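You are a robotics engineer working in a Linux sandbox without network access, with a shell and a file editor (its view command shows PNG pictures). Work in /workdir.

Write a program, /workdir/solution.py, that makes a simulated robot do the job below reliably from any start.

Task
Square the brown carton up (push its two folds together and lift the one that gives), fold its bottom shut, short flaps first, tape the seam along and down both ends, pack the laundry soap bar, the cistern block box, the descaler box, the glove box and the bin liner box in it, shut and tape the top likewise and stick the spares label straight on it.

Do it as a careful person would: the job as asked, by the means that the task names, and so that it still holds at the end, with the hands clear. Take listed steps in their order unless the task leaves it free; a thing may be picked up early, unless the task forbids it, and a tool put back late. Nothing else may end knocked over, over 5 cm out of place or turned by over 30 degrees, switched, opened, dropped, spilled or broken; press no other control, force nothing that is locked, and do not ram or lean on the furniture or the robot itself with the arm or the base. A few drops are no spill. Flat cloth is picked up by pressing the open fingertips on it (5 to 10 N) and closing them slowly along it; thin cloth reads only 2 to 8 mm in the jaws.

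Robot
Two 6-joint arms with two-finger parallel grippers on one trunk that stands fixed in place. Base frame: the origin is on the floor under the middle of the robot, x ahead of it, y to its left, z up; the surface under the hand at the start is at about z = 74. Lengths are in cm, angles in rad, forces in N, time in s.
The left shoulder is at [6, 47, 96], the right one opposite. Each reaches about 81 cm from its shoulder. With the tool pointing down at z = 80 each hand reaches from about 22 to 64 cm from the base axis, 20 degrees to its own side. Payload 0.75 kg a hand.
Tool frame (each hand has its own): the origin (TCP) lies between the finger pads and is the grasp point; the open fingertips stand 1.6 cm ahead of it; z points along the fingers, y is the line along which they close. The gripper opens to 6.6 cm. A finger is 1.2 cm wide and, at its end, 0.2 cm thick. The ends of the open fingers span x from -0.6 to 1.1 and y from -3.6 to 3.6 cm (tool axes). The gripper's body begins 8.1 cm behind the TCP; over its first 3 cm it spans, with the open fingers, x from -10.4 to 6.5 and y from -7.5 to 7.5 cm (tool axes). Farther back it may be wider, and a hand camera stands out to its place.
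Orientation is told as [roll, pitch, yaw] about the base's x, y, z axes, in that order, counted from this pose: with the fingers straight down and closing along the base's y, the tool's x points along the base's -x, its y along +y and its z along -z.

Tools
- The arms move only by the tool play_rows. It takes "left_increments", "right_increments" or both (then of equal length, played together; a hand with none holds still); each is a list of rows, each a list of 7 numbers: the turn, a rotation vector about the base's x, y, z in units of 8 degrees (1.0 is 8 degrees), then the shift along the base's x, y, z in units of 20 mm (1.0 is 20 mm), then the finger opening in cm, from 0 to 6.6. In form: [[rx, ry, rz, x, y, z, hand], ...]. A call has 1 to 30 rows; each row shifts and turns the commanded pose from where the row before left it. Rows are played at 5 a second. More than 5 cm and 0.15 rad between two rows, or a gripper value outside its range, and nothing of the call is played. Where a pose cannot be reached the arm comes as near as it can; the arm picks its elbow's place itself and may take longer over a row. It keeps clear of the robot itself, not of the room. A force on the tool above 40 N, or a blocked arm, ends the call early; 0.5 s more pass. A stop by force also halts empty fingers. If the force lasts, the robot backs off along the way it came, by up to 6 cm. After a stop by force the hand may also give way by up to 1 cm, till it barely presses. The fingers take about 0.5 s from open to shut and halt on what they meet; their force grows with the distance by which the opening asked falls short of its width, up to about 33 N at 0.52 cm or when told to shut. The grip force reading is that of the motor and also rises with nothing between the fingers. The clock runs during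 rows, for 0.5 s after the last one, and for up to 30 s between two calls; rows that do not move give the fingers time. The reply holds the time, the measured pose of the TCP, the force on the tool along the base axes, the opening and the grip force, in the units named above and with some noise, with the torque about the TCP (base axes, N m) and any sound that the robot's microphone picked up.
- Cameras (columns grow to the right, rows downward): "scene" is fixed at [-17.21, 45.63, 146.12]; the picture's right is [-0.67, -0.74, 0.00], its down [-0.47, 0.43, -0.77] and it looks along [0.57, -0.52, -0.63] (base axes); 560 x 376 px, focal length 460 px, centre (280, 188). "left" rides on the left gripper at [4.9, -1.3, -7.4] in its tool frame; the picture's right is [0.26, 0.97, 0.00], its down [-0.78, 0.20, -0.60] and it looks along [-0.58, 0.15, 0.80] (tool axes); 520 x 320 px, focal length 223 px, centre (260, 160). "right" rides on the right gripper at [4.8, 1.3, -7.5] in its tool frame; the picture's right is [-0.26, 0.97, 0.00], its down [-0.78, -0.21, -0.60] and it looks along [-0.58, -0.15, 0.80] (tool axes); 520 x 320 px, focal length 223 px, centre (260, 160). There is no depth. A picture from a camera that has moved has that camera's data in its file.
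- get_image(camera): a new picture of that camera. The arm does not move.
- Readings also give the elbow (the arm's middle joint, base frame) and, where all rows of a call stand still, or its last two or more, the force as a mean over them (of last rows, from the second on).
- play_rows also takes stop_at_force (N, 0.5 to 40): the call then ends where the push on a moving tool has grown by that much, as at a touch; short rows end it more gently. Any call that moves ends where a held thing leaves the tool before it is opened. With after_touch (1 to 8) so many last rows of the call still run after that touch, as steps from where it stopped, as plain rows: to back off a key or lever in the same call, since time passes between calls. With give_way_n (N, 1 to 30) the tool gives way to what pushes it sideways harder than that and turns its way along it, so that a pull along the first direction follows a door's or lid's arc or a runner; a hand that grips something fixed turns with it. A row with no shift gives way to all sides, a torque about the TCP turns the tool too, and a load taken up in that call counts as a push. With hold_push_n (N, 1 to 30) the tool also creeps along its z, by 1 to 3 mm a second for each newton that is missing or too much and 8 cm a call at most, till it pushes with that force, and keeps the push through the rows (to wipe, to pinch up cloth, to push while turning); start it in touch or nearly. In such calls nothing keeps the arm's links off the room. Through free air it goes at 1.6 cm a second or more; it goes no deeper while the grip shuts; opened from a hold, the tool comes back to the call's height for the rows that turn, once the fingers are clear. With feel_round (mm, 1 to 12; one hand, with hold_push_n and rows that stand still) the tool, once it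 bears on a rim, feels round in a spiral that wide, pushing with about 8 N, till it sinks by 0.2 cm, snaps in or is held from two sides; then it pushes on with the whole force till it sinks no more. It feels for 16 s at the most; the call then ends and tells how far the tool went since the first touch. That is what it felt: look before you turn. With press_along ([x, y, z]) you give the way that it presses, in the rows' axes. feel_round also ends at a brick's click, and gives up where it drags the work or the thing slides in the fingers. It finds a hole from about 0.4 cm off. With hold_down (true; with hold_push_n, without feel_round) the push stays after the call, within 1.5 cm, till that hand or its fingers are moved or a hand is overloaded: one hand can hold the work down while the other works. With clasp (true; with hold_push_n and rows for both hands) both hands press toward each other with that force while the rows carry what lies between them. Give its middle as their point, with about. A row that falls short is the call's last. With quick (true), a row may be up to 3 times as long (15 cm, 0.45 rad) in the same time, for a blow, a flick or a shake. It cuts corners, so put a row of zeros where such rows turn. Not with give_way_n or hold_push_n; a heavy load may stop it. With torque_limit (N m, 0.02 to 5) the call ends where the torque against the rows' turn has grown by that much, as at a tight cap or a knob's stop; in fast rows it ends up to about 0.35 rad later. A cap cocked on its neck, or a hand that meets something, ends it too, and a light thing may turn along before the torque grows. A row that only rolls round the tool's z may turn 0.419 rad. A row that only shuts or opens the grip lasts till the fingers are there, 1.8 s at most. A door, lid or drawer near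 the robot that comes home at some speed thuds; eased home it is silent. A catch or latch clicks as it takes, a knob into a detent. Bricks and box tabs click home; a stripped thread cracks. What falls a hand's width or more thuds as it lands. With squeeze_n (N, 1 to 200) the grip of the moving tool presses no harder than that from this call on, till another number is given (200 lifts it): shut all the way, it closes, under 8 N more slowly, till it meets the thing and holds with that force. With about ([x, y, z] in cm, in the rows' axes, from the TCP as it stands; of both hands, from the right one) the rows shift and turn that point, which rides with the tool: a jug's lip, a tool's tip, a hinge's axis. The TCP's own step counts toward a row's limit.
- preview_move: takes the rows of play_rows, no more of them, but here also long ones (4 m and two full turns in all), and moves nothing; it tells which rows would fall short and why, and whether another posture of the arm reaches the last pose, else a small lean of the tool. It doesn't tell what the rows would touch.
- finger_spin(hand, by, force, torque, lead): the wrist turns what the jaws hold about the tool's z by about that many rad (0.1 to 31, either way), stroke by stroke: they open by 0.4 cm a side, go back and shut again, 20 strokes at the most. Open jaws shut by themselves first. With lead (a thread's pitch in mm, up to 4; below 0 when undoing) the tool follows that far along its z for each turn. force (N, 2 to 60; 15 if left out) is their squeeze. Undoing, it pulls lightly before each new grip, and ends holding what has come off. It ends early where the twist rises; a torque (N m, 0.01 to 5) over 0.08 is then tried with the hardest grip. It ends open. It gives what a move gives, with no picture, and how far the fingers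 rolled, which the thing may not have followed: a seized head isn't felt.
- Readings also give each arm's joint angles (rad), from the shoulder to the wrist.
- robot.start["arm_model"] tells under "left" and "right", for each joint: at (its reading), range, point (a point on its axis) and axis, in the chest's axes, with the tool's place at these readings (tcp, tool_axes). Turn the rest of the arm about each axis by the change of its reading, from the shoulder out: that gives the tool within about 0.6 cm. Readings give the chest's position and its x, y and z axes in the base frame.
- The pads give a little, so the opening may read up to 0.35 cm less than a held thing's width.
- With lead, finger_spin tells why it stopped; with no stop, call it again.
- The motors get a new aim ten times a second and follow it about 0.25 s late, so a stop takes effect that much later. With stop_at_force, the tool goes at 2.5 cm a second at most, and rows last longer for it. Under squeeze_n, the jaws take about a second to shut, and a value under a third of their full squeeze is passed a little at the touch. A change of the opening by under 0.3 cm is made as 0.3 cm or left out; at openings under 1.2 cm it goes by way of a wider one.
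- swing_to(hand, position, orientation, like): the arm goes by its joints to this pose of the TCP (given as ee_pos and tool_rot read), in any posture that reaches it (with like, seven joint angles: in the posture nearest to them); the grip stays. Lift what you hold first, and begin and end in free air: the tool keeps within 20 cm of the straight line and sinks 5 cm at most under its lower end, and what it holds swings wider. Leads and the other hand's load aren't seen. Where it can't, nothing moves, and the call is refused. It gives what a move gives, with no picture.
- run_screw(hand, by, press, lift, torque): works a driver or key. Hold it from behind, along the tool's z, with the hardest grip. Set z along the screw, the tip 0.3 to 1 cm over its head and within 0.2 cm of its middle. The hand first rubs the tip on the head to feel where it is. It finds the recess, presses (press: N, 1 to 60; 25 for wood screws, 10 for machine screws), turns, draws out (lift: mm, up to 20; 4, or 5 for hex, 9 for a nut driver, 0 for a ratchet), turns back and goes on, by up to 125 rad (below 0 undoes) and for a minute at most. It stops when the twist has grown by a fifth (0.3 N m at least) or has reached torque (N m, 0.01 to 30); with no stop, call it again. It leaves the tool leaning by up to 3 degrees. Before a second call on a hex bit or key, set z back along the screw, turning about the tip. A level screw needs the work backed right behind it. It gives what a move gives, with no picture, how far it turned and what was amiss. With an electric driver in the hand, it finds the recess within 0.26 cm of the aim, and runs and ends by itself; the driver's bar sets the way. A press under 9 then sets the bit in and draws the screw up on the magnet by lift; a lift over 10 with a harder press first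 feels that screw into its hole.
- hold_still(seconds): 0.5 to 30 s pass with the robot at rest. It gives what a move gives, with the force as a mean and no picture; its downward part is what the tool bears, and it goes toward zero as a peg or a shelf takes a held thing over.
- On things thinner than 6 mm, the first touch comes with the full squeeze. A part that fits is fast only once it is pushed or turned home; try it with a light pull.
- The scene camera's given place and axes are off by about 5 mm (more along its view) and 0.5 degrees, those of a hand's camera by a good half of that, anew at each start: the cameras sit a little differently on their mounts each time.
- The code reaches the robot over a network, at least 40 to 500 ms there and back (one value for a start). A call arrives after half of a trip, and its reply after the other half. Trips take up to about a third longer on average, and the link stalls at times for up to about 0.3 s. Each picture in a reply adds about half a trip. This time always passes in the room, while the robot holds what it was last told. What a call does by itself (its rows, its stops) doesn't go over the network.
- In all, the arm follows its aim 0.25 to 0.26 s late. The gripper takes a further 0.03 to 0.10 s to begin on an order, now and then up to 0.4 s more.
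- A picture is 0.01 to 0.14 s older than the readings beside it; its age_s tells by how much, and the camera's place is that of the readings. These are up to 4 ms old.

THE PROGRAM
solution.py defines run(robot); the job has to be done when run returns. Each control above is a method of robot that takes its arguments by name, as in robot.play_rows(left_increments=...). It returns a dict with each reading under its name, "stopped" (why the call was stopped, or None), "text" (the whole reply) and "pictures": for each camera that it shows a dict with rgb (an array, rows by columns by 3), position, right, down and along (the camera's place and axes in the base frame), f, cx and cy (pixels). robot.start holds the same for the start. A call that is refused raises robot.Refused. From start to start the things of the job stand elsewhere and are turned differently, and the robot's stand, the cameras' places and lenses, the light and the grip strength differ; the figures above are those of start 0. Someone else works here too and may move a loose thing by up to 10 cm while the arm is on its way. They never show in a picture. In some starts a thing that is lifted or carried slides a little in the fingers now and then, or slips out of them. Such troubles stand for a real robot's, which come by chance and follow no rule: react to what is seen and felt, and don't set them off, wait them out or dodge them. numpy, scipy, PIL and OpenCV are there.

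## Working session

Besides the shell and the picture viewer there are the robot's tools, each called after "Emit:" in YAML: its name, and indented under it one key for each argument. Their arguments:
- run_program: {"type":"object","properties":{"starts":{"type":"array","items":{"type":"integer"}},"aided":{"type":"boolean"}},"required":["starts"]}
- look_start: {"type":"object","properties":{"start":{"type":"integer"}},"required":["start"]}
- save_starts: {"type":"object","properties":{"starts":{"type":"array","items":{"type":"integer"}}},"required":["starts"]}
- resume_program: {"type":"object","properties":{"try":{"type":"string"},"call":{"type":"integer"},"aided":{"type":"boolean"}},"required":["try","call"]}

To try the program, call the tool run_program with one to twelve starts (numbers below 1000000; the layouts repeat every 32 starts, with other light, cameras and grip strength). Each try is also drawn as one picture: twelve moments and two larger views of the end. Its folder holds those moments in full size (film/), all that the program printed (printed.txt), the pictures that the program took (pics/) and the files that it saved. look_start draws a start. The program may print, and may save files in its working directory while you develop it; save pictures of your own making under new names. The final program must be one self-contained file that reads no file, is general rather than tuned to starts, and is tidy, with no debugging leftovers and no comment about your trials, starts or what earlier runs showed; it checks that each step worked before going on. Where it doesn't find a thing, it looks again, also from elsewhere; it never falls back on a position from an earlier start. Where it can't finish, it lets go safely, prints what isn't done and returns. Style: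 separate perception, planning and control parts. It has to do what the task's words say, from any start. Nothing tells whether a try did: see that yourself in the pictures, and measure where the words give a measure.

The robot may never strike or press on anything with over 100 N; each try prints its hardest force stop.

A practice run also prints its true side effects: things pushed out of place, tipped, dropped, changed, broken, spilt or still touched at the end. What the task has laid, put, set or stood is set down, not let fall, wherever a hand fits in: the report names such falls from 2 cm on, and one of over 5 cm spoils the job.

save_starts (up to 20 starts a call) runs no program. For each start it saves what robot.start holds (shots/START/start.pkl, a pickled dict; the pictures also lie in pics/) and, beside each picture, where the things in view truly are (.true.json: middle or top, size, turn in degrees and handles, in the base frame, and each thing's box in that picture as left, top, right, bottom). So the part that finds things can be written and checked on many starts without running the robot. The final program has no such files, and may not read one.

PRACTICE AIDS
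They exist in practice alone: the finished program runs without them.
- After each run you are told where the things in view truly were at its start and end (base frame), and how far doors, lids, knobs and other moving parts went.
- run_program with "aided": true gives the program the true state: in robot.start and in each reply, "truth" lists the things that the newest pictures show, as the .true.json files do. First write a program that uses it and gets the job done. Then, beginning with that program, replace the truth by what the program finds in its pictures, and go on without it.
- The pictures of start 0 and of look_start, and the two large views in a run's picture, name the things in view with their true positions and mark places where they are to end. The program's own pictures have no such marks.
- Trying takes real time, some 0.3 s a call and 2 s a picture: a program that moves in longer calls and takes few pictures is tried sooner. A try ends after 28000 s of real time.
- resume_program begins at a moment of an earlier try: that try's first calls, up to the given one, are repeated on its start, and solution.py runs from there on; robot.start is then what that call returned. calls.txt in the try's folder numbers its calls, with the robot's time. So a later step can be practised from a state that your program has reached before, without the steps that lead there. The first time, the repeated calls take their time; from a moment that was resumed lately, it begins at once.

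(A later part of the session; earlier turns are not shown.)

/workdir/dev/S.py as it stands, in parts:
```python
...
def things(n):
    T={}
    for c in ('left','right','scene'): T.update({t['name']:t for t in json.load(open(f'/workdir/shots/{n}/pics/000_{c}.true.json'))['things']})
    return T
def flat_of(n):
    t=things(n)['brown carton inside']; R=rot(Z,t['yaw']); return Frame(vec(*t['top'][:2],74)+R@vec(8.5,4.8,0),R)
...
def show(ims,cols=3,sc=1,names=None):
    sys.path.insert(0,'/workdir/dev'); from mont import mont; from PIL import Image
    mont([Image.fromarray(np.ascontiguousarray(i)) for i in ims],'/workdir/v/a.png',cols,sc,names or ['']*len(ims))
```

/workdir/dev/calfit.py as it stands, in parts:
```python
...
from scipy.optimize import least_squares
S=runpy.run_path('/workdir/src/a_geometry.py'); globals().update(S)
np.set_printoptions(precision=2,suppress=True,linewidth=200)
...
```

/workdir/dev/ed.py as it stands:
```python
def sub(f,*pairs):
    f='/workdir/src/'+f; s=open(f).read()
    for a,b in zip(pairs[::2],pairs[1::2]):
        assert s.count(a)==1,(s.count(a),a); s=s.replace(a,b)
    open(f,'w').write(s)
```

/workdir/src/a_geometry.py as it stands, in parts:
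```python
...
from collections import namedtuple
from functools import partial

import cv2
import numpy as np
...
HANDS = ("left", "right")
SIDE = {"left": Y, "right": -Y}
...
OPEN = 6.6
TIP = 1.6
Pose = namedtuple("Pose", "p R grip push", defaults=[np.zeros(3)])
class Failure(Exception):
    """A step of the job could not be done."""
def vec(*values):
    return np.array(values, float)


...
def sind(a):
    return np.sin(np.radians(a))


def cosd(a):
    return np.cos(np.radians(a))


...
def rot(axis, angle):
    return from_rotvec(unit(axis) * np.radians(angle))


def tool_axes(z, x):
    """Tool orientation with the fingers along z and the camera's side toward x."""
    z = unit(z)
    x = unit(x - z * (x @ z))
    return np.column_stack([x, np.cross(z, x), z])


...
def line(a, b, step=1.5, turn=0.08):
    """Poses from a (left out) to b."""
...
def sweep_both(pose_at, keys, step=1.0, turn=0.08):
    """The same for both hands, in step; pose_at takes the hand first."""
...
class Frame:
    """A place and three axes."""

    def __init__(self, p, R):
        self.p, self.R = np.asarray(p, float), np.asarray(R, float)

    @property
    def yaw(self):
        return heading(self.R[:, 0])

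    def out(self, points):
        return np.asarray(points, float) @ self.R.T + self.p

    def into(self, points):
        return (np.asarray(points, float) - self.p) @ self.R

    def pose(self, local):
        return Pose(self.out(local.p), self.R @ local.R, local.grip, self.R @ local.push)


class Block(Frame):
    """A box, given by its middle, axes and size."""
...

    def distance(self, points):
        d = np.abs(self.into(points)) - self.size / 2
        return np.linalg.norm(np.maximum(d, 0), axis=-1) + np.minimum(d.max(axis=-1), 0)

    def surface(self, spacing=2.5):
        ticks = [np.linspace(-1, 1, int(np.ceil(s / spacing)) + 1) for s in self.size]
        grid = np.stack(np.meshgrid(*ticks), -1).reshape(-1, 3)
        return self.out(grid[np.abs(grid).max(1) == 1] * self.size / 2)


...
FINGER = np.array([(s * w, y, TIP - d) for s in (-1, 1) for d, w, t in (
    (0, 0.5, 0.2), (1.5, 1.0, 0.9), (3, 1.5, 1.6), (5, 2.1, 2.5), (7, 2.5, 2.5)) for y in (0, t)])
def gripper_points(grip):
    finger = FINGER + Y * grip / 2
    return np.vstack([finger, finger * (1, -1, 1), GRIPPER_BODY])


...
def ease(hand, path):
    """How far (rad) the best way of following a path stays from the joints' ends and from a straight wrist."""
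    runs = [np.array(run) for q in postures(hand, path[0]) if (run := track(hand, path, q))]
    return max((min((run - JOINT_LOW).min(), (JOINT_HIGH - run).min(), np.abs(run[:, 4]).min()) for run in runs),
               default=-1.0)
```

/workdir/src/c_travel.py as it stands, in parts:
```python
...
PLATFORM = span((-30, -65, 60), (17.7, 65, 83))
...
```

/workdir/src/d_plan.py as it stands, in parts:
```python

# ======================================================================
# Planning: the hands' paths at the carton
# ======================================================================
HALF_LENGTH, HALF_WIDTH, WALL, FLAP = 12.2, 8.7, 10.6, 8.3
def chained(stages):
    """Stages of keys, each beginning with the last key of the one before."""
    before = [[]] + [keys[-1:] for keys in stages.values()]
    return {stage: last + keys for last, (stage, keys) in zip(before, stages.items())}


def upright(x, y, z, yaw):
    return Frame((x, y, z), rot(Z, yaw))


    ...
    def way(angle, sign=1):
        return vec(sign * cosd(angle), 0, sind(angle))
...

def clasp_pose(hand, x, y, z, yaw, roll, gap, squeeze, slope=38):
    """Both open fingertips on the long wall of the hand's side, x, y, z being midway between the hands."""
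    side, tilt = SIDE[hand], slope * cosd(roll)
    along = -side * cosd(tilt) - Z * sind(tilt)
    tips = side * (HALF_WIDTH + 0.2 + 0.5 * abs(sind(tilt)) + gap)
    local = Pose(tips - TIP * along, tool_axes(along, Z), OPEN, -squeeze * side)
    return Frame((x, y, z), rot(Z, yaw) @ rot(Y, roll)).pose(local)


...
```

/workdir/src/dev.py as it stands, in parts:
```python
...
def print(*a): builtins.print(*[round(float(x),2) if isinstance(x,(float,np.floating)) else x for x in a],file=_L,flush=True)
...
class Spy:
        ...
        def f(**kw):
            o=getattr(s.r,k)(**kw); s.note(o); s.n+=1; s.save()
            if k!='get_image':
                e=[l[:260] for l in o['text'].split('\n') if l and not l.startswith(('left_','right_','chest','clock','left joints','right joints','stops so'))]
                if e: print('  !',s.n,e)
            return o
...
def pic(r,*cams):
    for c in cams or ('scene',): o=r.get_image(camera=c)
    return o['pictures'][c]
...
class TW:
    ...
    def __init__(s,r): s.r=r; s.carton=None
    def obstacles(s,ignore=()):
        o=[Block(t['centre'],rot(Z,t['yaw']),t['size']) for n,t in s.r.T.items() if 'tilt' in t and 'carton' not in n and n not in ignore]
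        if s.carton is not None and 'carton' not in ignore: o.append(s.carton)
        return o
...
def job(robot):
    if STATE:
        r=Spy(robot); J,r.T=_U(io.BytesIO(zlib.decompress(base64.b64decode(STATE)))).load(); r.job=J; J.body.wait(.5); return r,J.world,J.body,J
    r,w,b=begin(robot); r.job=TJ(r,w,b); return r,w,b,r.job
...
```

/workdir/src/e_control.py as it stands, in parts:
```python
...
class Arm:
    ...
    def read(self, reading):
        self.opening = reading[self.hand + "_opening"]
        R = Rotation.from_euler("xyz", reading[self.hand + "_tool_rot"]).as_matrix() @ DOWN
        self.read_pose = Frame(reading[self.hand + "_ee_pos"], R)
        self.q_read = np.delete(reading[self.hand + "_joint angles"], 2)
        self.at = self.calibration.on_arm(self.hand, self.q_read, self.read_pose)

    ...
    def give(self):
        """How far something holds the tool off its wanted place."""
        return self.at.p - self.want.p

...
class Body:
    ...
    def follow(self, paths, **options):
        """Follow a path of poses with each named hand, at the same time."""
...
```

Emit:
resume_program:
  try: "074_start10"
  call: 171
  aided: true

```text
start 10: the program ran to its end; ended at 478 s after 31 calls; force stops 4, the hardest at 42 N; side effects: none; picture: runs/076_start10/film.png
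truly, at the start (base frame, cm): brown carton middle [38.3, -12.6, 74.2], turned -81.0 degrees; laundry soap bar middle [36.8, 33.6, 75.7], turned 66.0 degrees; brown carton inside top [33.6, -13.3, 82.8], turned -81.0 degrees; cistern block box middle [28.8, 13.2, 75.5], turned -10.0 degrees; descaler box middle [25.2, 26.7, 75.8], turned -92.0 degrees; glove box middle [28.2, -46.0, 75.9], turned 1.0 degrees; bin liner box middle [47.2, -48.7, 76.0], turned 1.0 degrees; spares label middle [44.1, 13.5, 81.5], turned -108.0 degrees; brown carton back bottom flap middle [31.3, -30.8, 75.2], turned to 0.0 degrees (shut 90.0, open 0.0); brown carton back wall middle [40.9, -29.3, 75.2], turned to 178.0 degrees (shut 90.0, open 0.0); brown carton front bottom flap middle [28.7, -14.0, 74.2], turned to 0.0 degrees (shut 90.0, open 0.0); brown carton left bottom flap middle [28.6, -10.5, 74.9], turned to 0.0 degrees (shut 90.0, open 0.0); brown carton left wall middle [37.7, -9.1, 74.9], turned to 2.0 degrees (shut 90.0, open 0.0); brown carton back top flap middle [50.4, -27.9, 75.2], turned to 0.0 degrees (shut 90.0, open 0.0); brown carton front top flap middle [47.8, -11.1, 74.2], turned to 0.0 degrees (shut 90.0, open 0.0); brown carton left top flap middle [46.9, -7.7, 74.9], turned to 0.0 degrees (shut 90.0, open 0.0)
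truly, at the end (base frame, cm): laundry soap bar middle [36.8, 33.6, 75.7], turned 66.0 degrees; brown carton inside top [47.7, -12.1, 92.6], turned 165.0 degrees; cistern block box middle [28.8, 13.2, 75.5], turned -10.0 degrees; descaler box middle [25.2, 26.7, 75.8], turned -92.0 degrees; glove box middle [28.2, -46.0, 75.9], turned 1.0 degrees; bin liner box middle [47.2, -48.7, 76.0], turned 1.0 degrees; spares label middle [44.0, 13.8, 81.5], turned -110.0 degrees; brown carton back wall middle [44.9, -20.3, 87.9], turned to 92.1 degrees (shut 90.0, open 0.0); red tape gun middle [44.3, -60.1, 76.9], turned 2.0 degrees; brown carton back bottom flap middle [46.0, -16.1, 93.2], turned to 90.2 degrees (shut 90.0, open 0.0); brown carton right bottom flap middle [39.8, -10.1, 92.8], turned to 89.9 degrees (shut 90.0, open 0.0); brown carton back top flap middle [45.0, -19.9, 78.3], turned to 5.7 degrees (shut 90.0, open 0.0); brown carton right wall middle [35.6, -8.9, 87.9], turned to 87.9 degrees (shut 90.0, open 0.0); brown carton left bottom flap middle [55.1, -13.9, 92.8], turned to 89.9 degrees (shut 90.0, open 0.0); brown carton front bottom flap middle [48.8, -7.9, 93.2], turned to 90.2 degrees (shut 90.0, open 0.0)
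truly, parts that move: brown carton back bottom flap turns from 90 (shut) to 0 (open) degrees: 0 at the start, 0 to 90.2 on the way, 90.2 at the end; brown carton back wall turns from 90 (shut) to 0 (open) degrees: 178 at the start, 92.1 to 178 on the way, 92.1 at the end; brown carton front bottom flap turns from 90 (shut) to 0 (open) degrees: 0 at the start, 0 to 90.3 on the way, 90.2 at the end; brown carton left bottom flap turns from 90 (shut) to 0 (open) degrees: 0 at the start, 0 to 90 on the way, 89.9 at the end; brown carton left wall turns from 90 (shut) to 0 (open) degrees: 2 at the start, 2 to 87.9 on the way, 87.9 at the end; brown carton back top flap turns from 90 (shut) to 0 (open) degrees: 0 at the start, 0 to 13.5 on the way, 5.7 at the end; brown carton front top flap turns from 90 (shut) to 0 (open) degrees: 0 at the start, 0 to 0 on the way, 0 at the end; brown carton left top flap turns from 90 (shut) to 0 (open) degrees: 0 at the start, -0.1 to 0 on the way, -0.1 at the end
```

```bash
cd /workdir && dev/l 150; dev/z 5 300 38 -6 88 28 -12:-2
```

```text
/workdir/runs/076_start10 202 478.2 s get_image
  tube [34.68 -6.29 93.  ] -1.0 -2.1
  C179 reach l[-0.  0.  0.] r[-0.1  0.   0. ] None None None bb=90 fb=90 lb=90 rb=90 bw=92
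  C181 clasp l[ 0.1  0.2 -0. ] r[ 0.2 -0.1 -0.1] None None None bb=90 fb=90 lb=90 rb=90 bw=92
  C183 clasp l[ 0.1  0.2 -0.1] r[ 0.2 -0.1 -0. ] None None None bb=90 fb=90 lb=90 rb=90 bw=92
  C185 turn l[-2.2 -1.6 -0.1] r[-1.4  1.6  0.3] None None None bb=90 fb=90 lb=90 rb=90 bw=92
  C188 turn l[-2.5 -2.1 -0.2] r[-1.6  1.9  0.2] None None None bb=90 fb=90 rb=90 bw=92
  ! 189 ['stopped in row 10 (right hand): the force on the tool passed its limit at 40 N (the readings are from after the stop); the commanded pose is
  C190 turn l[-0. -0.  0.] r[ 0. -0. -0.] None None None bb=90 fb=90 rb=90 bt=14 bw=92
  ! 191 ['stopped in row 7 (right hand): the force on the tool passed its limit at 42 N (the readings are from after the stop); the commanded pose is 
  C192 leave l[ 0. -0. -0.] r[0. 0. 0.] None None None bb=90 fb=90 lb=90 rb=90 bt=6 bw=92
  ! 193 ['stopped in row 6 (right hand): the force on the tool passed its limit at 42 N (the readings are from after the stop); the commanded pose is 
  C194 leave l[0. 0. 0.] r[ 0. -0. -0.] None None None bb=90 fb=90 lb=90 rb=90 bt=5 bw=92 lw=88
  ! 195 ['stopped in row 7 (right hand): the force on the tool passed its limit at 42 N (the readings are from after the stop); the commanded pose is 
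  C196 leave l[ 0.  0. -0.] r[ 0. -0.  0.] None None None bb=90 fb=90 lb=90 rb=90 bt=6 bw=92
196
  tube [45.28 -6.21 93.  ] 3.0 -2.1
  tube [ 47.39 -12.01  93.  ] -15.0 -2.1
202
```

View /workdir/v/a.png

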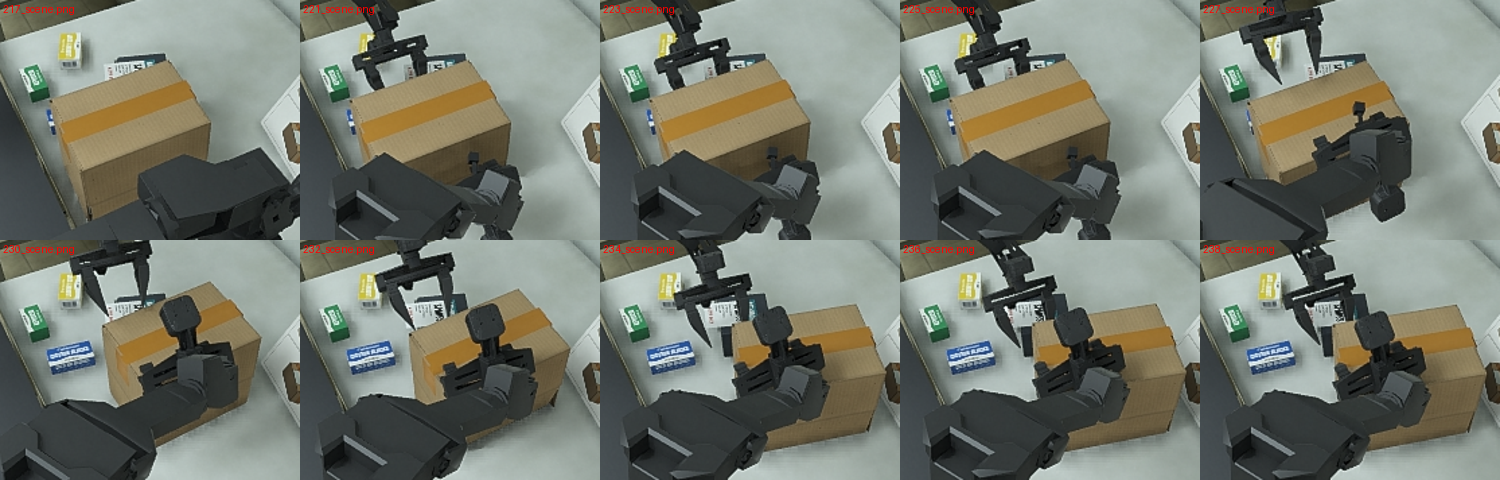

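```bash
cd /workdir && dev/b 076 183 <<'E'
def run(robot):
    r,w,b,J=job(robot)
    for z,s in ((85.8,7),(86.5,7),(87.3,7),(88,7),(88,7),(88,12),(89,12),(90,12),(91,12)):
        b.follow({h:[clasp_pose(h,34.68,-6.29,z,-1,0,0,s)] for h in HANDS}); pic(r); print(z,s,[(b.arm[h].give.round(1),b.reply[h+'_contact_force']) for h in HANDS],r.T['brown carton inside']['top'],r.T['brown carton back wall']['centre'])
E
```

```text
(no output)
```

Emit:
resume_program:
  try: "076_start10"
  call: 183
  aided: true

```text
start 10: the program ran to its end; ended at 451 s after 19 calls; force stops 0; side effects: sp carton is still touched; sp carton back is still touched; picture: runs/077_start10/film.png
truly, at the start (base frame, cm): brown carton middle [38.3, -12.6, 74.2], turned -81.0 degrees; laundry soap bar middle [36.8, 33.6, 75.7], turned 66.0 degrees; brown carton inside top [33.6, -13.3, 82.8], turned -81.0 degrees; cistern block box middle [28.8, 13.2, 75.5], turned -10.0 degrees; descaler box middle [25.2, 26.7, 75.8], turned -92.0 degrees; glove box middle [28.2, -46.0, 75.9], turned 1.0 degrees; bin liner box middle [47.2, -48.7, 76.0], turned 1.0 degrees; spares label middle [44.1, 13.5, 81.5], turned -108.0 degrees; brown carton back bottom flap middle [31.3, -30.8, 75.2], turned to 0.0 degrees (shut 90.0, open 0.0); brown carton back wall middle [40.9, -29.3, 75.2], turned to 178.0 degrees (shut 90.0, open 0.0); brown carton front bottom flap middle [28.7, -14.0, 74.2], turned to 0.0 degrees (shut 90.0, open 0.0); brown carton left bottom flap middle [28.6, -10.5, 74.9], turned to 0.0 degrees (shut 90.0, open 0.0); brown carton left wall middle [37.7, -9.1, 74.9], turned to 2.0 degrees (shut 90.0, open 0.0); brown carton back top flap middle [50.4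, -27.9, 75.2], turned to 0.0 degrees (shut 90.0, open 0.0); brown carton front top flap middle [47.8, -11.1, 74.2], turned to 0.0 degrees (shut 90.0, open 0.0); brown carton left top flap middle [46.9, -7.7, 74.9], turned to 0.0 degrees (shut 90.0, open 0.0)
truly, at the end (base frame, cm): laundry soap bar middle [36.8, 33.6, 75.7], turned 66.0 degrees; brown carton inside top [35.1, -6.1, 92.6], turned 179.0 degrees; cistern block box middle [28.8, 13.2, 75.5], turned -10.0 degrees; descaler box middle [25.2, 26.7, 75.8], turned -92.0 degrees; glove box middle [28.2, -46.0, 75.9], turned 1.0 degrees; bin liner box middle [47.2, -48.7, 76.0], turned 1.0 degrees; spares label middle [44.0, 13.8, 81.5], turned -110.0 degrees; brown carton back wall middle [34.3, -14.7, 87.9], turned to 92.1 degrees (shut 90.0, open 0.0); brown carton back bottom flap middle [34.4, -10.4, 93.2], turned to 90.2 degrees (shut 90.0, open 0.0); brown carton front bottom flap middle [35.1, -1.7, 93.2], turned to 90.2 degrees (shut 90.0, open 0.0); brown carton right bottom flap middle [26.9, -6.1, 92.8], turned to 90.0 degrees (shut 90.0, open 0.0); brown carton left bottom flap middle [42.6, -6.1, 92.8], turned to 90.0 degrees (shut 90.0, open 0.0); brown carton back top flap middle [34.3, -14.7, 78.3], turned to 0.3 degrees (shut 90.0, open 0.0); brown carton right wall middle [22.6, -5.9, 87.9], turned to 87.9 degrees (shut 90.0, open 0.0); label feeder middle [46.4, 12.9, 77.7], turned -110.0 degrees; brown carton right top flap middle [22.6, -5.8, 78.7], turned to 0.1 degrees (shut 90.0, open 0.0)
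truly, parts that move: brown carton back bottom flap turns from 90 (shut) to 0 (open) degrees: 0 at the start, 0 to 90.2 on the way, 90.2 at the end; brown carton back wall turns from 90 (shut) to 0 (open) degrees: 178 at the start, 92.1 to 178 on the way, 92.1 at the end; brown carton front bottom flap turns from 90 (shut) to 0 (open) degrees: 0 at the start, 0 to 90.3 on the way, 90.2 at the end; brown carton left bottom flap turns from 90 (shut) to 0 (open) degrees: 0 at the start, 0 to 90 on the way, 90 at the end; brown carton left wall turns from 90 (shut) to 0 (open) degrees: 2 at the start, 2 to 2 on the way, 2 at the end; brown carton back top flap turns from 90 (shut) to 0 (open) degrees: 0 at the start, 0 to 0.3 on the way, 0.3 at the end; brown carton front top flap turns from 90 (shut) to 0 (open) degrees: 0 at the start, 0 to 0 on the way, 0 at the end; brown carton left top flap turns from 90 (shut) to 0 (open) degrees: 0 at the start, 0 to 0 on the way, 0 at the end
```

```bash
cd /workdir && dev/l 190 | sed 's/array//g'; dev/z 5 300 38 -6 88 28 0:
```

```text
/workdir/runs/077_start10 202 451.1 s get_image
85.8 7 [(([ 0.1,  0.2, -0.2]), [-2.1, 16.3, 3.1]), (([ 0.2, -0.1, -0. ]), [-4.5, -14.3, 1.8])] [35.0, -6.1, 92.6] [34.3, -14.8, 87.9]
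86.5 7 [(([-0. ,  0.2, -0.7]), [0.4, 11.1, -6.2]), (([ 0.1, -0.1, -0.2]), [-0.6, -12.0, -5.0])] [35.0, -6.1, 92.6] [34.3, -14.8, 87.9]
87.3 7 [(([-0.1,  0.2, -0.7]), [0.5, 11.8, -5.6]), (([ 0.1, -0.1, -0.2]), [-0.8, -12.8, -5.9])] [35.0, -6.1, 92.6] [34.3, -14.8, 87.9]
88 7 [(([-0.1,  0.2, -0.8]), [-0.5, 13.2, -5.2]), (([ 0. , -0.1, -0.3]), [-0.9, -12.1, -6.7])] [35.0, -6.1, 92.6] [34.3, -14.8, 87.9]
88 7 [(([-0.1,  0.2, -0.8]), [-0.7, 11.5, -6.2]), (([ 0. , -0.1, -0.3]), [-0.8, -12.0, -6.4])] [35.0, -6.1, 92.6] [34.3, -14.8, 87.9]
88 12 [(([-0. ,  0.1, -0.6]), [3.2, 18.8, -5.9]), (([-0. , -0.1, -0.2]), [2.7, -20.9, -5.7])] [35.0, -6.1, 92.6] [34.3, -14.8, 87.9]
89 12 [(([-0.1,  0.2, -0.8]), [0.2, 20.1, -5.1]), (([ 0. , -0. , -0.1]), [-0.1, -19.0, -5.0])] [35.0, -6.1, 92.6] [34.2, -14.7, 87.9]
90 12 [(([-0.1,  0.2, -0.7]), [1.6, 19.0, -4.9]), (([-0., -0., -0.]), [0.9, -18.4, -6.5])] [35.1, -6.0, 92.6] [34.3, -14.7, 87.9]
91 12 [(([-0.1,  0.2, -0.7]), [1.4, 18.3, -6.3]), (([-0.1, -0. , -0.1]), [1.2, -18.3, -5.6])] [35.1, -6.1, 92.6] [34.3, -14.7, 87.9]
```

```bash
cd /workdir && dev/b 076 179 <<'E'
def run(robot):
    r,w,b,J=job(robot)
    for sl,g in ((38,6.6),(15,6.6),(0,6.6),(0,0),(38,0)):
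        o=[]
        for z,gap,s in ((90,1.2,0),(90,1.2,0),(90,0,0),(90,0,8),(92,0,8),(92,0,8),(90,0,8),(90,1.2,0)):
            b.follow({h:[clasp_pose(h,34.68,-6.29,z,-1,0,gap,s,sl)._replace(grip=g)] for h in HANDS})
            if z==92: o+=[r.T['brown carton inside']['top'][2]]; pic(r); o+=[r.T['brown carton inside']['top'][2],[b.reply[h+'_contact_force'][1:] for h in HANDS]]
        print(sl,g,*o)
E
```

```text
(no output)
```

Emit:
resume_program:
  try: "076_start10"
  call: 179
  aided: true

```text
start 10: the program ran to its end; ended at 481 s after 51 calls; force stops 0; side effects: none; picture: runs/078_start10/film.png
truly, at the start (base frame, cm): brown carton middle [38.3, -12.6, 74.2], turned -81.0 degrees; laundry soap bar middle [36.8, 33.6, 75.7], turned 66.0 degrees; brown carton inside top [33.6, -13.3, 82.8], turned -81.0 degrees; cistern block box middle [28.8, 13.2, 75.5], turned -10.0 degrees; descaler box middle [25.2, 26.7, 75.8], turned -92.0 degrees; glove box middle [28.2, -46.0, 75.9], turned 1.0 degrees; bin liner box middle [47.2, -48.7, 76.0], turned 1.0 degrees; spares label middle [44.1, 13.5, 81.5], turned -108.0 degrees; brown carton back bottom flap middle [31.3, -30.8, 75.2], turned to 0.0 degrees (shut 90.0, open 0.0); brown carton back wall middle [40.9, -29.3, 75.2], turned to 178.0 degrees (shut 90.0, open 0.0); brown carton front bottom flap middle [28.7, -14.0, 74.2], turned to 0.0 degrees (shut 90.0, open 0.0); brown carton left bottom flap middle [28.6, -10.5, 74.9], turned to 0.0 degrees (shut 90.0, open 0.0); brown carton left wall middle [37.7, -9.1, 74.9], turned to 2.0 degrees (shut 90.0, open 0.0); brown carton back top flap middle [50.4, -27.9, 75.2], turned to 0.0 degrees (shut 90.0, open 0.0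); brown carton front top flap middle [47.8, -11.1, 74.2], turned to 0.0 degrees (shut 90.0, open 0.0); brown carton left top flap middle [46.9, -7.7, 74.9], turned to 0.0 degrees (shut 90.0, open 0.0)
truly, at the end (base frame, cm): laundry soap bar middle [36.8, 33.6, 75.7], turned 66.0 degrees; brown carton inside top [33.9, -6.1, 92.6], turned 179.0 degrees; cistern block box middle [28.8, 13.2, 75.5], turned -10.0 degrees; descaler box middle [25.2, 26.7, 75.8], turned -92.0 degrees; glove box middle [28.2, -46.0, 75.9], turned 1.0 degrees; bin liner box middle [47.2, -48.7, 76.0], turned 1.0 degrees; spares label middle [44.0, 13.8, 81.5], turned -110.0 degrees; brown carton back wall middle [33.2, -14.8, 87.9], turned to 92.1 degrees (shut 90.0, open 0.0); brown carton front bottom flap middle [33.9, -1.8, 93.2], turned to 90.2 degrees (shut 90.0, open 0.0); brown carton back bottom flap middle [33.2, -10.5, 93.2], turned to 90.1 degrees (shut 90.0, open 0.0); brown carton back top flap middle [33.2, -14.8, 78.3], turned to 0.3 degrees (shut 90.0, open 0.0); brown carton left bottom flap middle [41.4, -6.0, 92.8], turned to 89.9 degrees (shut 90.0, open 0.0); brown carton right bottom flap middle [25.7, -6.2, 92.8], turned to 89.9 degrees (shut 90.0, open 0.0); brown carton right wall middle [21.4, -6.0, 87.9], turned to 87.9 degrees (shut 90.0, open 0.0); label feeder middle [46.4, 12.9, 77.7], turned -110.0 degrees; brown carton right top flap middle [21.4, -6.0, 78.7], turned to 0.1 degrees (shut 90.0, open 0.0)
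truly, parts that move: brown carton back bottom flap turns from 90 (shut) to 0 (open) degrees: 0 at the start, 0 to 90.2 on the way, 90.1 at the end; brown carton back wall turns from 90 (shut) to 0 (open) degrees: 178 at the start, 92.1 to 178 on the way, 92.1 at the end; brown carton front bottom flap turns from 90 (shut) to 0 (open) degrees: 0 at the start, 0 to 90.3 on the way, 90.2 at the end; brown carton left bottom flap turns from 90 (shut) to 0 (open) degrees: 0 at the start, 0 to 90 on the way, 89.9 at the end; brown carton left wall turns from 90 (shut) to 0 (open) degrees: 2 at the start, 2 to 87.9 on the way, 87.9 at the end; brown carton back top flap turns from 90 (shut) to 0 (open) degrees: 0 at the start, 0 to 0.3 on the way, 0.3 at the end; brown carton front top flap turns from 90 (shut) to 0 (open) degrees: 0 at the start, 0 to 0 on the way, 0 at the end; brown carton left top flap turns from 90 (shut) to 0 (open) degrees: 0 at the start, 0 to 0 on the way, 0 at the end
```

```bash
cd /workdir && dev/l 190 | sed 's/array//g'
```

```text
/workdir/runs/078_start10 230 480.5 s play_rows
38 6.6 92.6 92.6 [[14.8, -6.4], [-14.5, -5.4]] 92.6 92.6 [[15.3, -6.5], [-13.9, -5.5]]
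15 6.6 94.5 94.5 [[10.0, -7.1], [-13.5, -5.5]] 94.5 94.5 [[12.2, -7.5], [-12.7, -7.0]]
0 6.6 94.2 94.2 [[6.1, -7.9], [-9.4, -7.5]] 94.2 94.2 [[5.1, -7.8], [-8.9, -8.4]]
0 0 94.2 94.2 [[6.3, -7.4], [-9.9, -8.0]] 94.1 94.1 [[7.1, -7.8], [-9.5, -8.2]]
38 0 92.6 92.6 [[13.3, -4.4], [-13.9, -4.7]] 92.6 92.6 [[12.8, -5.6], [-13.9, -6.6]]
```

```bash
cd /workdir && dev/b 076 179 <<'E'
def run(robot):
    r,w,b,J=job(robot)
    for roll in (0,-180):
      if roll: b.follow(sweep_both(clasp_pose,[(34.68,-6.29,91,-1,k,2,0,20) for k in (0,-180)]))
      for sl in (34,30,26,22,18):
        o=[]
        for z,gap,s in ((90,1.2,0),(90,0,0),(90,0,7),(92,0,7),(90,0,7),(90,1.2,0)):
            b.follow({h:[clasp_pose(h,34.68,-6.29,z,-1,roll,gap,s,sl)] for h in HANDS})
            if z==92: o+=[r.T['brown carton inside']['top'][2],[b.reply[h+'_contact_force'][1:] for h in HANDS]]
        print(roll,sl,*o)
E
```

```text
(no output)
```

Emit:
resume_program:
  try: "076_start10"
  call: 179
  aided: true

```text
start 10: the program ran to its end; ended at 506 s after 63 calls; force stops 0; side effects: none; picture: runs/079_start10/film.png
truly, at the start (base frame, cm): brown carton middle [38.3, -12.6, 74.2], turned -81.0 degrees; laundry soap bar middle [36.8, 33.6, 75.7], turned 66.0 degrees; brown carton inside top [33.6, -13.3, 82.8], turned -81.0 degrees; cistern block box middle [28.8, 13.2, 75.5], turned -10.0 degrees; descaler box middle [25.2, 26.7, 75.8], turned -92.0 degrees; glove box middle [28.2, -46.0, 75.9], turned 1.0 degrees; bin liner box middle [47.2, -48.7, 76.0], turned 1.0 degrees; spares label middle [44.1, 13.5, 81.5], turned -108.0 degrees; brown carton back bottom flap middle [31.3, -30.8, 75.2], turned to 0.0 degrees (shut 90.0, open 0.0); brown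 carton back wall middle [40.9, -29.3, 75.2], turned to 178.0 degrees (shut 90.0, open 0.0); brown carton front bottom flap middle [28.7, -14.0, 74.2], turned to 0.0 degrees (shut 90.0, open 0.0); brown carton left bottom flap middle [28.6, -10.5, 74.9], turned to 0.0 degrees (shut 90.0, open 0.0); brown carton left wall middle [37.7, -9.1, 74.9], turned to 2.0 degrees (shut 90.0, open 0.0); brown carton back top flap middle [50.4, -27.9, 75.2], turned to 0.0 degrees (shut 90.0, open 0.0); brown carton front top flap middle [47.8, -11.1, 74.2], turned to 0.0 degrees (shut 90.0, open 0.0); brown carton left top flap middle [46.9, -7.7, 74.9], turned to 0.0 degrees (shut 90.0, open 0.0)
truly, at the end (base frame, cm): brown carton middle [35.2, 2.5, 87.9], turned 179.0 degrees; laundry soap bar middle [36.8, 33.6, 75.7], turned 66.0 degrees; brown carton inside top [35.0, -6.1, 92.6], turned 179.0 degrees; cistern block box middle [28.8, 13.2, 75.5], turned -10.0 degrees; descaler box middle [25.2, 26.7, 75.8], turned -92.0 degrees; glove box middle [28.2, -46.0, 75.9], turned 1.0 degrees; bin liner box middle [47.2, -48.7, 76.0], turned 1.0 degrees; spares label middle [44.0, 13.8, 81.5], turned -110.0 degrees; brown carton back wall middle [34.3, -14.8, 87.9], turned to 92.1 degrees (shut 90.0, open 0.0); brown carton back bottom flap middle [34.3, -10.5, 93.2], turned to 90.1 degrees (shut 90.0, open 0.0); brown carton front bottom flap middle [35.1, -1.8, 93.2], turned to 90.2 degrees (shut 90.0, open 0.0); brown carton front top flap middle [35.2, 2.5, 78.3], turned to -0.2 degrees (shut 90.0, open 0.0); brown carton back top flap middle [34.3, -14.7, 78.3], turned to 1.0 degrees (shut 90.0, open 0.0); brown carton right bottom flap middle [26.9, -6.1, 92.8], turned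 to 89.9 degrees (shut 90.0, open 0.0); brown carton left bottom flap middle [42.6, -6.2, 92.8], turned to 89.9 degrees (shut 90.0, open 0.0); brown carton right wall middle [22.6, -5.9, 87.9], turned to 87.9 degrees (shut 90.0, open 0.0)
truly, parts that move: brown carton back bottom flap turns from 90 (shut) to 0 (open) degrees: 0 at the start, 0 to 90.2 on the way, 90.1 at the end; brown carton back wall turns from 90 (shut) to 0 (open) degrees: 178 at the start, 92.1 to 178 on the way, 92.1 at the end; brown carton front bottom flap turns from 90 (shut) to 0 (open) degrees: 0 at the start, 0 to 90.3 on the way, 90.2 at the end; brown carton left bottom flap turns from 90 (shut) to 0 (open) degrees: 0 at the start, 0 to 90 on the way, 89.9 at the end; brown carton left wall turns from 90 (shut) to 0 (open) degrees: 2 at the start, 2 to 2 on the way, 2 at the end; brown carton back top flap turns from 90 (shut) to 0 (open) degrees: 0 at the start, -0.7 to 1.2 on the way, 1 at the end; brown carton front top flap turns from 90 (shut) to 0 (open) degrees: 0 at the start, -0.5 to 1.5 on the way, -0.2 at the end; brown carton left top flap turns from 90 (shut) to 0 (open) degrees: 0 at the start, 0 to 0 on the way, 0 at the end
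```

```bash
cd /workdir && dev/l 190 | sed 's/array//g'
```

```text
/workdir/runs/079_start10 242 505.9 s play_rows
0 34 92.6 [[12.2, -6.0], [-11.1, -5.9]]
0 30 92.6 [[12.0, -5.9], [-12.1, -5.6]]
0 26 92.6 [[10.9, -5.3], [-11.8, -6.6]]
0 22 92.6 [[11.8, -5.2], [-11.1, -5.8]]
0 18 92.7 [[9.7, -5.2], [-10.8, -6.5]]
-180 34 92.6 [[9.6, -5.5], [-8.9, -5.3]]
-180 30 92.6 [[8.2, -5.9], [-9.4, -4.9]]
-180 26 92.6 [[9.3, -5.2], [-9.4, -5.9]]
-180 22 92.6 [[11.5, -6.3], [-10.0, -5.8]]
-180 18 92.6 [[10.9, -5.9], [-9.0, -5.9]]
```

```bash
cd /workdir && cat >> dev/S.py <<'E'
COL={'laundry soap bar':(230,200,0),'cistern block box':(0,80,220),'descaler box':(0,160,60),'glove box':(240,100,160),'bin liner box':(130,60,190),'label feeder':(60,60,60),'spares label':(170,170,170),'red tape gun':(220,0,0)}
def blocks_of(n):
    T=things(n); B={k:Block(t['centre'],rot(Z,t['yaw']),t['size']) for k,t in T.items() if 'tilt' in t and 'brown carton' not in k}
    if 'label feeder' not in B and 'spares label' in B: l=B['spares label']; B['label feeder']=Block(l.out((0,2.5,-3.75)),l.R,(12,11.8,7.5))
    return B
def top_map(B,s=3):
    im=np.full((70*s,130*s,3),255,np.uint8); px=lambda P:np.round(np.c_[(55-P[:,1])*s,(85-P[:,0])*s]).astype(np.int32)
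    for x in range(20,85,10): cv2.line(im,(0,(85-x)*s),(130*s,(85-x)*s),(225,225,225) if x!=40 else (190,190,190))
    for y in range(-70,55,10): cv2.line(im,((55-y)*s,0),((55-y)*s,70*s),(225,225,225) if y else (190,190,190))
    for k,b in B.items():
        P=px(b.out(np.array([(1,1,0),(1,-1,0),(-1,-1,0),(-1,1,0)])*b.size/2))
        cv2.fillPoly(im,[P],COL[k]) if k in COL else cv2.polylines(im,[P],True,(150,90,30) if 'flat' in k else (0,0,0))
    return im,px
E
python3 - <<'E'
exec(open('/workdir/dev/S.py').read())
print({k:(t.get('size'),t.get('tilt')) for n in range(32) for k,t in things(n).items() if 'brown' not in k and k not in COL})
ims=[]
for n in range(32):
    B=blocks_of(n); f=flat_of(n); B['flat']=Block(f.p,f.R,(41,27.2,1)); ims.append(top_map(B,2)[0])
show(ims,6,1,[str(n) for n in range(32)])
E
```

```text
{'carton leaflet': ([42.0, 19.3, 26.5], 0)}
```

View /workdir/v/a.png

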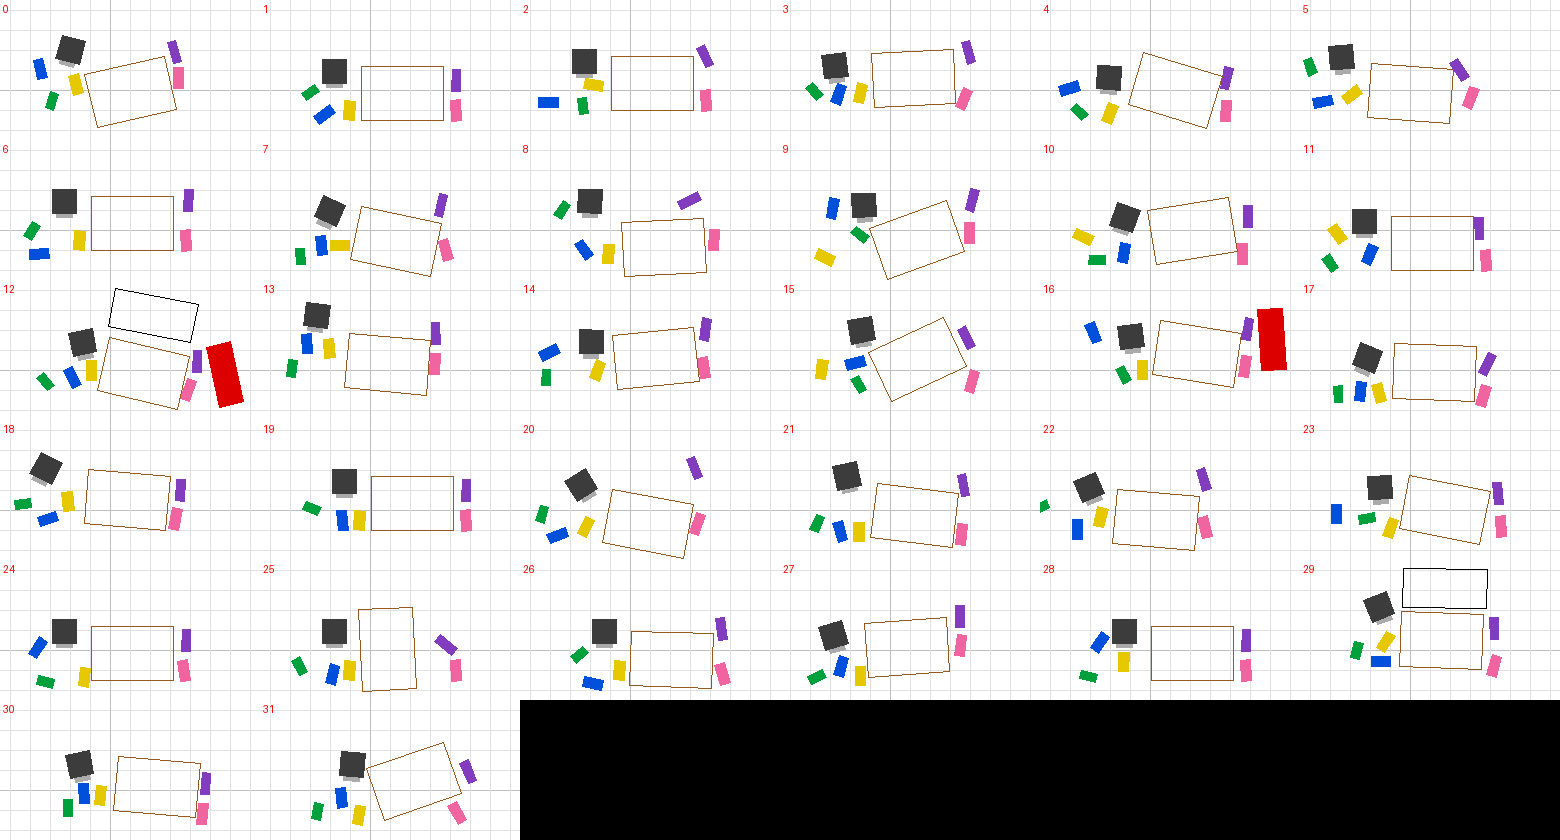

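```bash
cd /workdir && PYTHONPATH=dev python3 - <<'E'
from ed import sub
s=open('src/d_plan.py').read()
a=s.index('def clasp_pose'); b=s.index('# ======================================================================\n# Planning: the tape gun')
s=s[:a]+'''def clasp_pose(hand, x, y, z, yaw, roll, gap, squeeze):
    """Both open fingertips on the long wall of the hand's side; their pads grip it only end on, so the hand is nearly level."""
    side = SIDE[hand]
    along = -side * cosd(7) - Z * sind(7)
    tips = side * (HALF_WIDTH + 0.3 + gap)
    R = tool_axes(along, rot(Y, roll) @ Z)
    R = tool_axes(along - R[:, 1] * (R[:, 1] @ side), R[:, 0])
    return upright(x, y, z, yaw).pose(Pose(tips - TIP * R[:, 2], R, OPEN, -squeeze * side))


def turning_keys(tube, goal, offset, depth, roll, way):
    """By stages, from the carton standing on its top flaps to the carton standing on its bottom at the goal."""
    start, end = tube.out((offset, 0, -depth)), goal.out((-offset, 0, depth + 0.5))
    high, rolled = [vec(*p[:2], goal.p[2] + 22) for p in (start, end)], roll + 180 * way
    return chained({
        "reach": [(*start + 7 * Z, tube.yaw, roll, 2.5, 0), (*start, tube.yaw, roll, 1.2, 0)],
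        "clasp": [(*start, tube.yaw, roll, 0, 0), (*start, tube.yaw, roll, 0, 8)],
        "lift": [(*high[0], tube.yaw, roll, 0, 8)],
        "turn": [(*high[1], goal.yaw, rolled, 0, 8)],
        "lower": [(*end, goal.yaw, rolled, 0, 8)],
        "leave": [(*end, goal.yaw, rolled, 0, 0), (*end, goal.yaw, rolled, 1.2, 0), (*end + 10 * Z, goal.yaw, rolled, 2.5, 0)]})


'''+s[b:]
open('src/d_plan.py','w').write(s)
open('src/c_travel.py','a').write('''

def hindrance(world, paths, moved=(), ignore=()):
    """What a plan costs in reach and room, and which loose things are in its way.

    `moved` are the blocks through which a carried thing passes.
    """
    freedom = min(ease(hand, path) for hand, path in paths)
    if freedom < 0.03:
        return np.inf, []
    poses = [pose for _, path in paths for pose in path]
    hands = np.array([gripper_points(pose.grip) @ pose.R.T + pose.p for pose in poses])
    points = np.vstack([*hands, *(block.surface() for block in moved)])
    gaps = {name: block.distance(points[points[:, 2] < block.top + 3]).min(initial=3)
            for name, block in {**world.things, "platform": PLATFORM}.items() if name not in ignore}
    in_way = [name for name in ITEMS if gaps.pop(name, 3) < 1]
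    room = min(hands[:, 2 * len(FINGER):, 2].min() - world.table + 0.3, *gaps.values())
    return len(in_way) + 10 * max(0, 0.2 - freedom) + 4 * max(0, 1.5 - room) ** 2, in_way


def easiest(options, cost_of):
    """The option that costs least, and the loose things in its way. Options come in the order of preference."""
    best = np.inf, None, []
    for option in options:
        cost, in_way = cost_of(option)
        if cost < best[0] - 0.05:
            best = cost, option, in_way
        if cost < 0.05:
            break
    if best[1] is None:
        raise Failure("the arms cannot reach")
    return best[1:]
''')
sub('a_geometry.py','''    def distance(self, points):''','''    @property
    def top(self):
        return self.p[2] + np.abs(self.R[2]) @ self.size / 2

    def distance(self, points):''','from functools import partial\n','from functools import partial\nfrom itertools import product\n')
open('src/b_perception.py','a').write('''

Item = namedtuple("Item", "size hand")
ITEMS = {"laundry soap bar": Item((9.5, 5.2, 3.4), "left"), "cistern block box": Item((9.8, 5.0, 3.0), "left"),
         "descaler box": Item((8.2, 4.4, 3.6), "left"), "glove box": Item((10.5, 5.0, 3.8), "right"),
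         "bin liner box": Item((11.0, 4.4, 4.0), "right")}
''')
sub('dev.py','''    def obstacles(s,ignore=()):
        o=[Block(t['centre'],rot(Z,t['yaw']),t['size']) for n,t in s.r.T.items() if 'tilt' in t and 'carton' not in n and n not in ignore]
''','''    @property
    def things(s): return {n:Block(t['centre'],rot(Z,t['yaw']),t['size']) for n,t in s.r.T.items() if 'tilt' in t and 'carton' not in n}
    def obstacles(s,ignore=()):
        o=[b for n,b in s.things.items() if n not in ignore]
''')
E
cat >> dev/S.py <<'E'
class W0:
    table=74
    def __init__(s,n): s.things=blocks_of(n)
E
cat > /tmp/t.py <<'E'
exec(open('/workdir/dev/S.py').read())
print({k:{tuple(things(n)[k]['size']) for n in range(32) if k in things(n)} for k in COL})
p=clasp_pose('left',0,0,0,0,60,0,0); print(p.R)
t=time.time()
for n in range(32):
    w=W0(n); A=upright(35,-6,93,0)
    def c(o):
        g=upright(*o[0],74,-3); K=sum(turning_keys(A,g,*o[1:]).values(),[])
        return hindrance(w,sweep_both(clasp_pose,K,3,.3).items(),[Block(g.p+9.5*Z,g.R,(25,18,19))])
    o,iw=easiest(product([(40,-6),(40,-10)],(0,3,-3),(6.8,8),(0,-45,45,-90,90),(-1,)),c); print(n,o,round(c(o)[0],1),[i[:4] for i in iw],end=' | ')
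print(time.time()-t)
E
python3 /tmp/t.py
```

```text
{'laundry soap bar': {(9.5, 5.2, 3.4)}, 'cistern block box': {(9.8, 5.0, 3.0)}, 'descaler box': {(8.2, 4.4, 3.6)}, 'glove box': {(10.5, 5.0, 3.8)}, 'bin liner box': {(11.0, 4.4, 4.0)}, 'label feeder': {(12.0, 11.8, 7.5)}, 'spares label': {(7.6, 11.4, 0.0)}, 'red tape gun': {(30.7, 12.5, 5.8)}}
[[ 0.87 -0.49 -0.05]
 [-0.06 -0.   -1.  ]
 [ 0.49  0.87 -0.03]]
0 ((40, -6), 0, 8, 45, -1) 1 ['laun'] | 1 ((40, -10), 3, 8, -90, -1) 9.9 ['laun'] | 2 ((40, -10), 0, 8, -90, -1) 1.0 [] | 3 ((40, -6), 3, 8, -90, -1) 1.1 ['laun'] | 4 ((40, -10), -3, 8, 0, -1) 16.3 ['laun'] | 5 ((40, -6), 3, 8, 45, -1) 1 ['glov'] | 6 ((40, -10), 3, 8, 90, -1) 1.1 ['laun'] | 7 ((40, -10), 3, 8, 45, -1) 5.9 ['laun', 'cist'] | 8 ((40, -6), 3, 8, -90, -1) 0.3 [] | 9 ((40, -6), 3, 8, -90, -1) 3.2 ['desc'] | 10 ((40, -6), 3, 8, 90, -1) 31.1 [] | 11 ((40, -10), -3, 8, 0, -1) 13.0 ['cist', 'bin '] | 12 ((40, -6), 3, 8, -90, -1) 2.3 ['laun', 'cist'] | 13 ((40, -6), 3, 8, 45, -1) 0 [] | 14 ((40, -6), 3, 8, -90, -1) 1.3 ['laun'] | 15 ((40, -6), 3, 8, -90, -1) 1.1 ['desc'] | 16 ((40, -10), 3, 8, 45, -1) 2 ['laun', 'desc'] | 17 ((40, -10), -3, 8, 0, -1) 17.3 ['laun', 'cist'] | 18 ((40, -6), -3, 8, 45, -1) 0 [] | 19 ((40, -6), 3, 8, -90, -1) 2.3 ['laun', 'cist'] | 20 ((40, -6), 3, 8, -90, -1) 0.3 [] | 21 ((40, -10), 3, 8, 90, -1) 0.1 [] | 22 ((40, -10), 3, 8, 45, -1) 1 ['glov'] | 23 ((40, -10), 3, 8, -90, -1) 1.9 ['laun'] | 24 ((40, -10), 3, 8, 45, -1) 5.6 ['laun', 'glov'] | 25 ((40, -10), 3, 8, -90, -1) 9.9 ['laun'] | 26 ((40, -6), 3, 8, -90, -1) 25.5 ['laun'] | 27 ((40, -10), -3, 8, 0, -1) 9.5 ['laun', 'cist'] | 28 ((40, -6), 3, 8, -90, -1) 23.5 ['laun'] | 29 ((40, -6), 0, 8, 45, -1) 1 ['laun'] | 30 ((40, -10), 3, 8, -90, -1) 2.3 ['laun', 'cist'] | 31 ((40, -10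), 3, 8, -90, -1) 3.0 ['cist'] | 67.48719644546509
```

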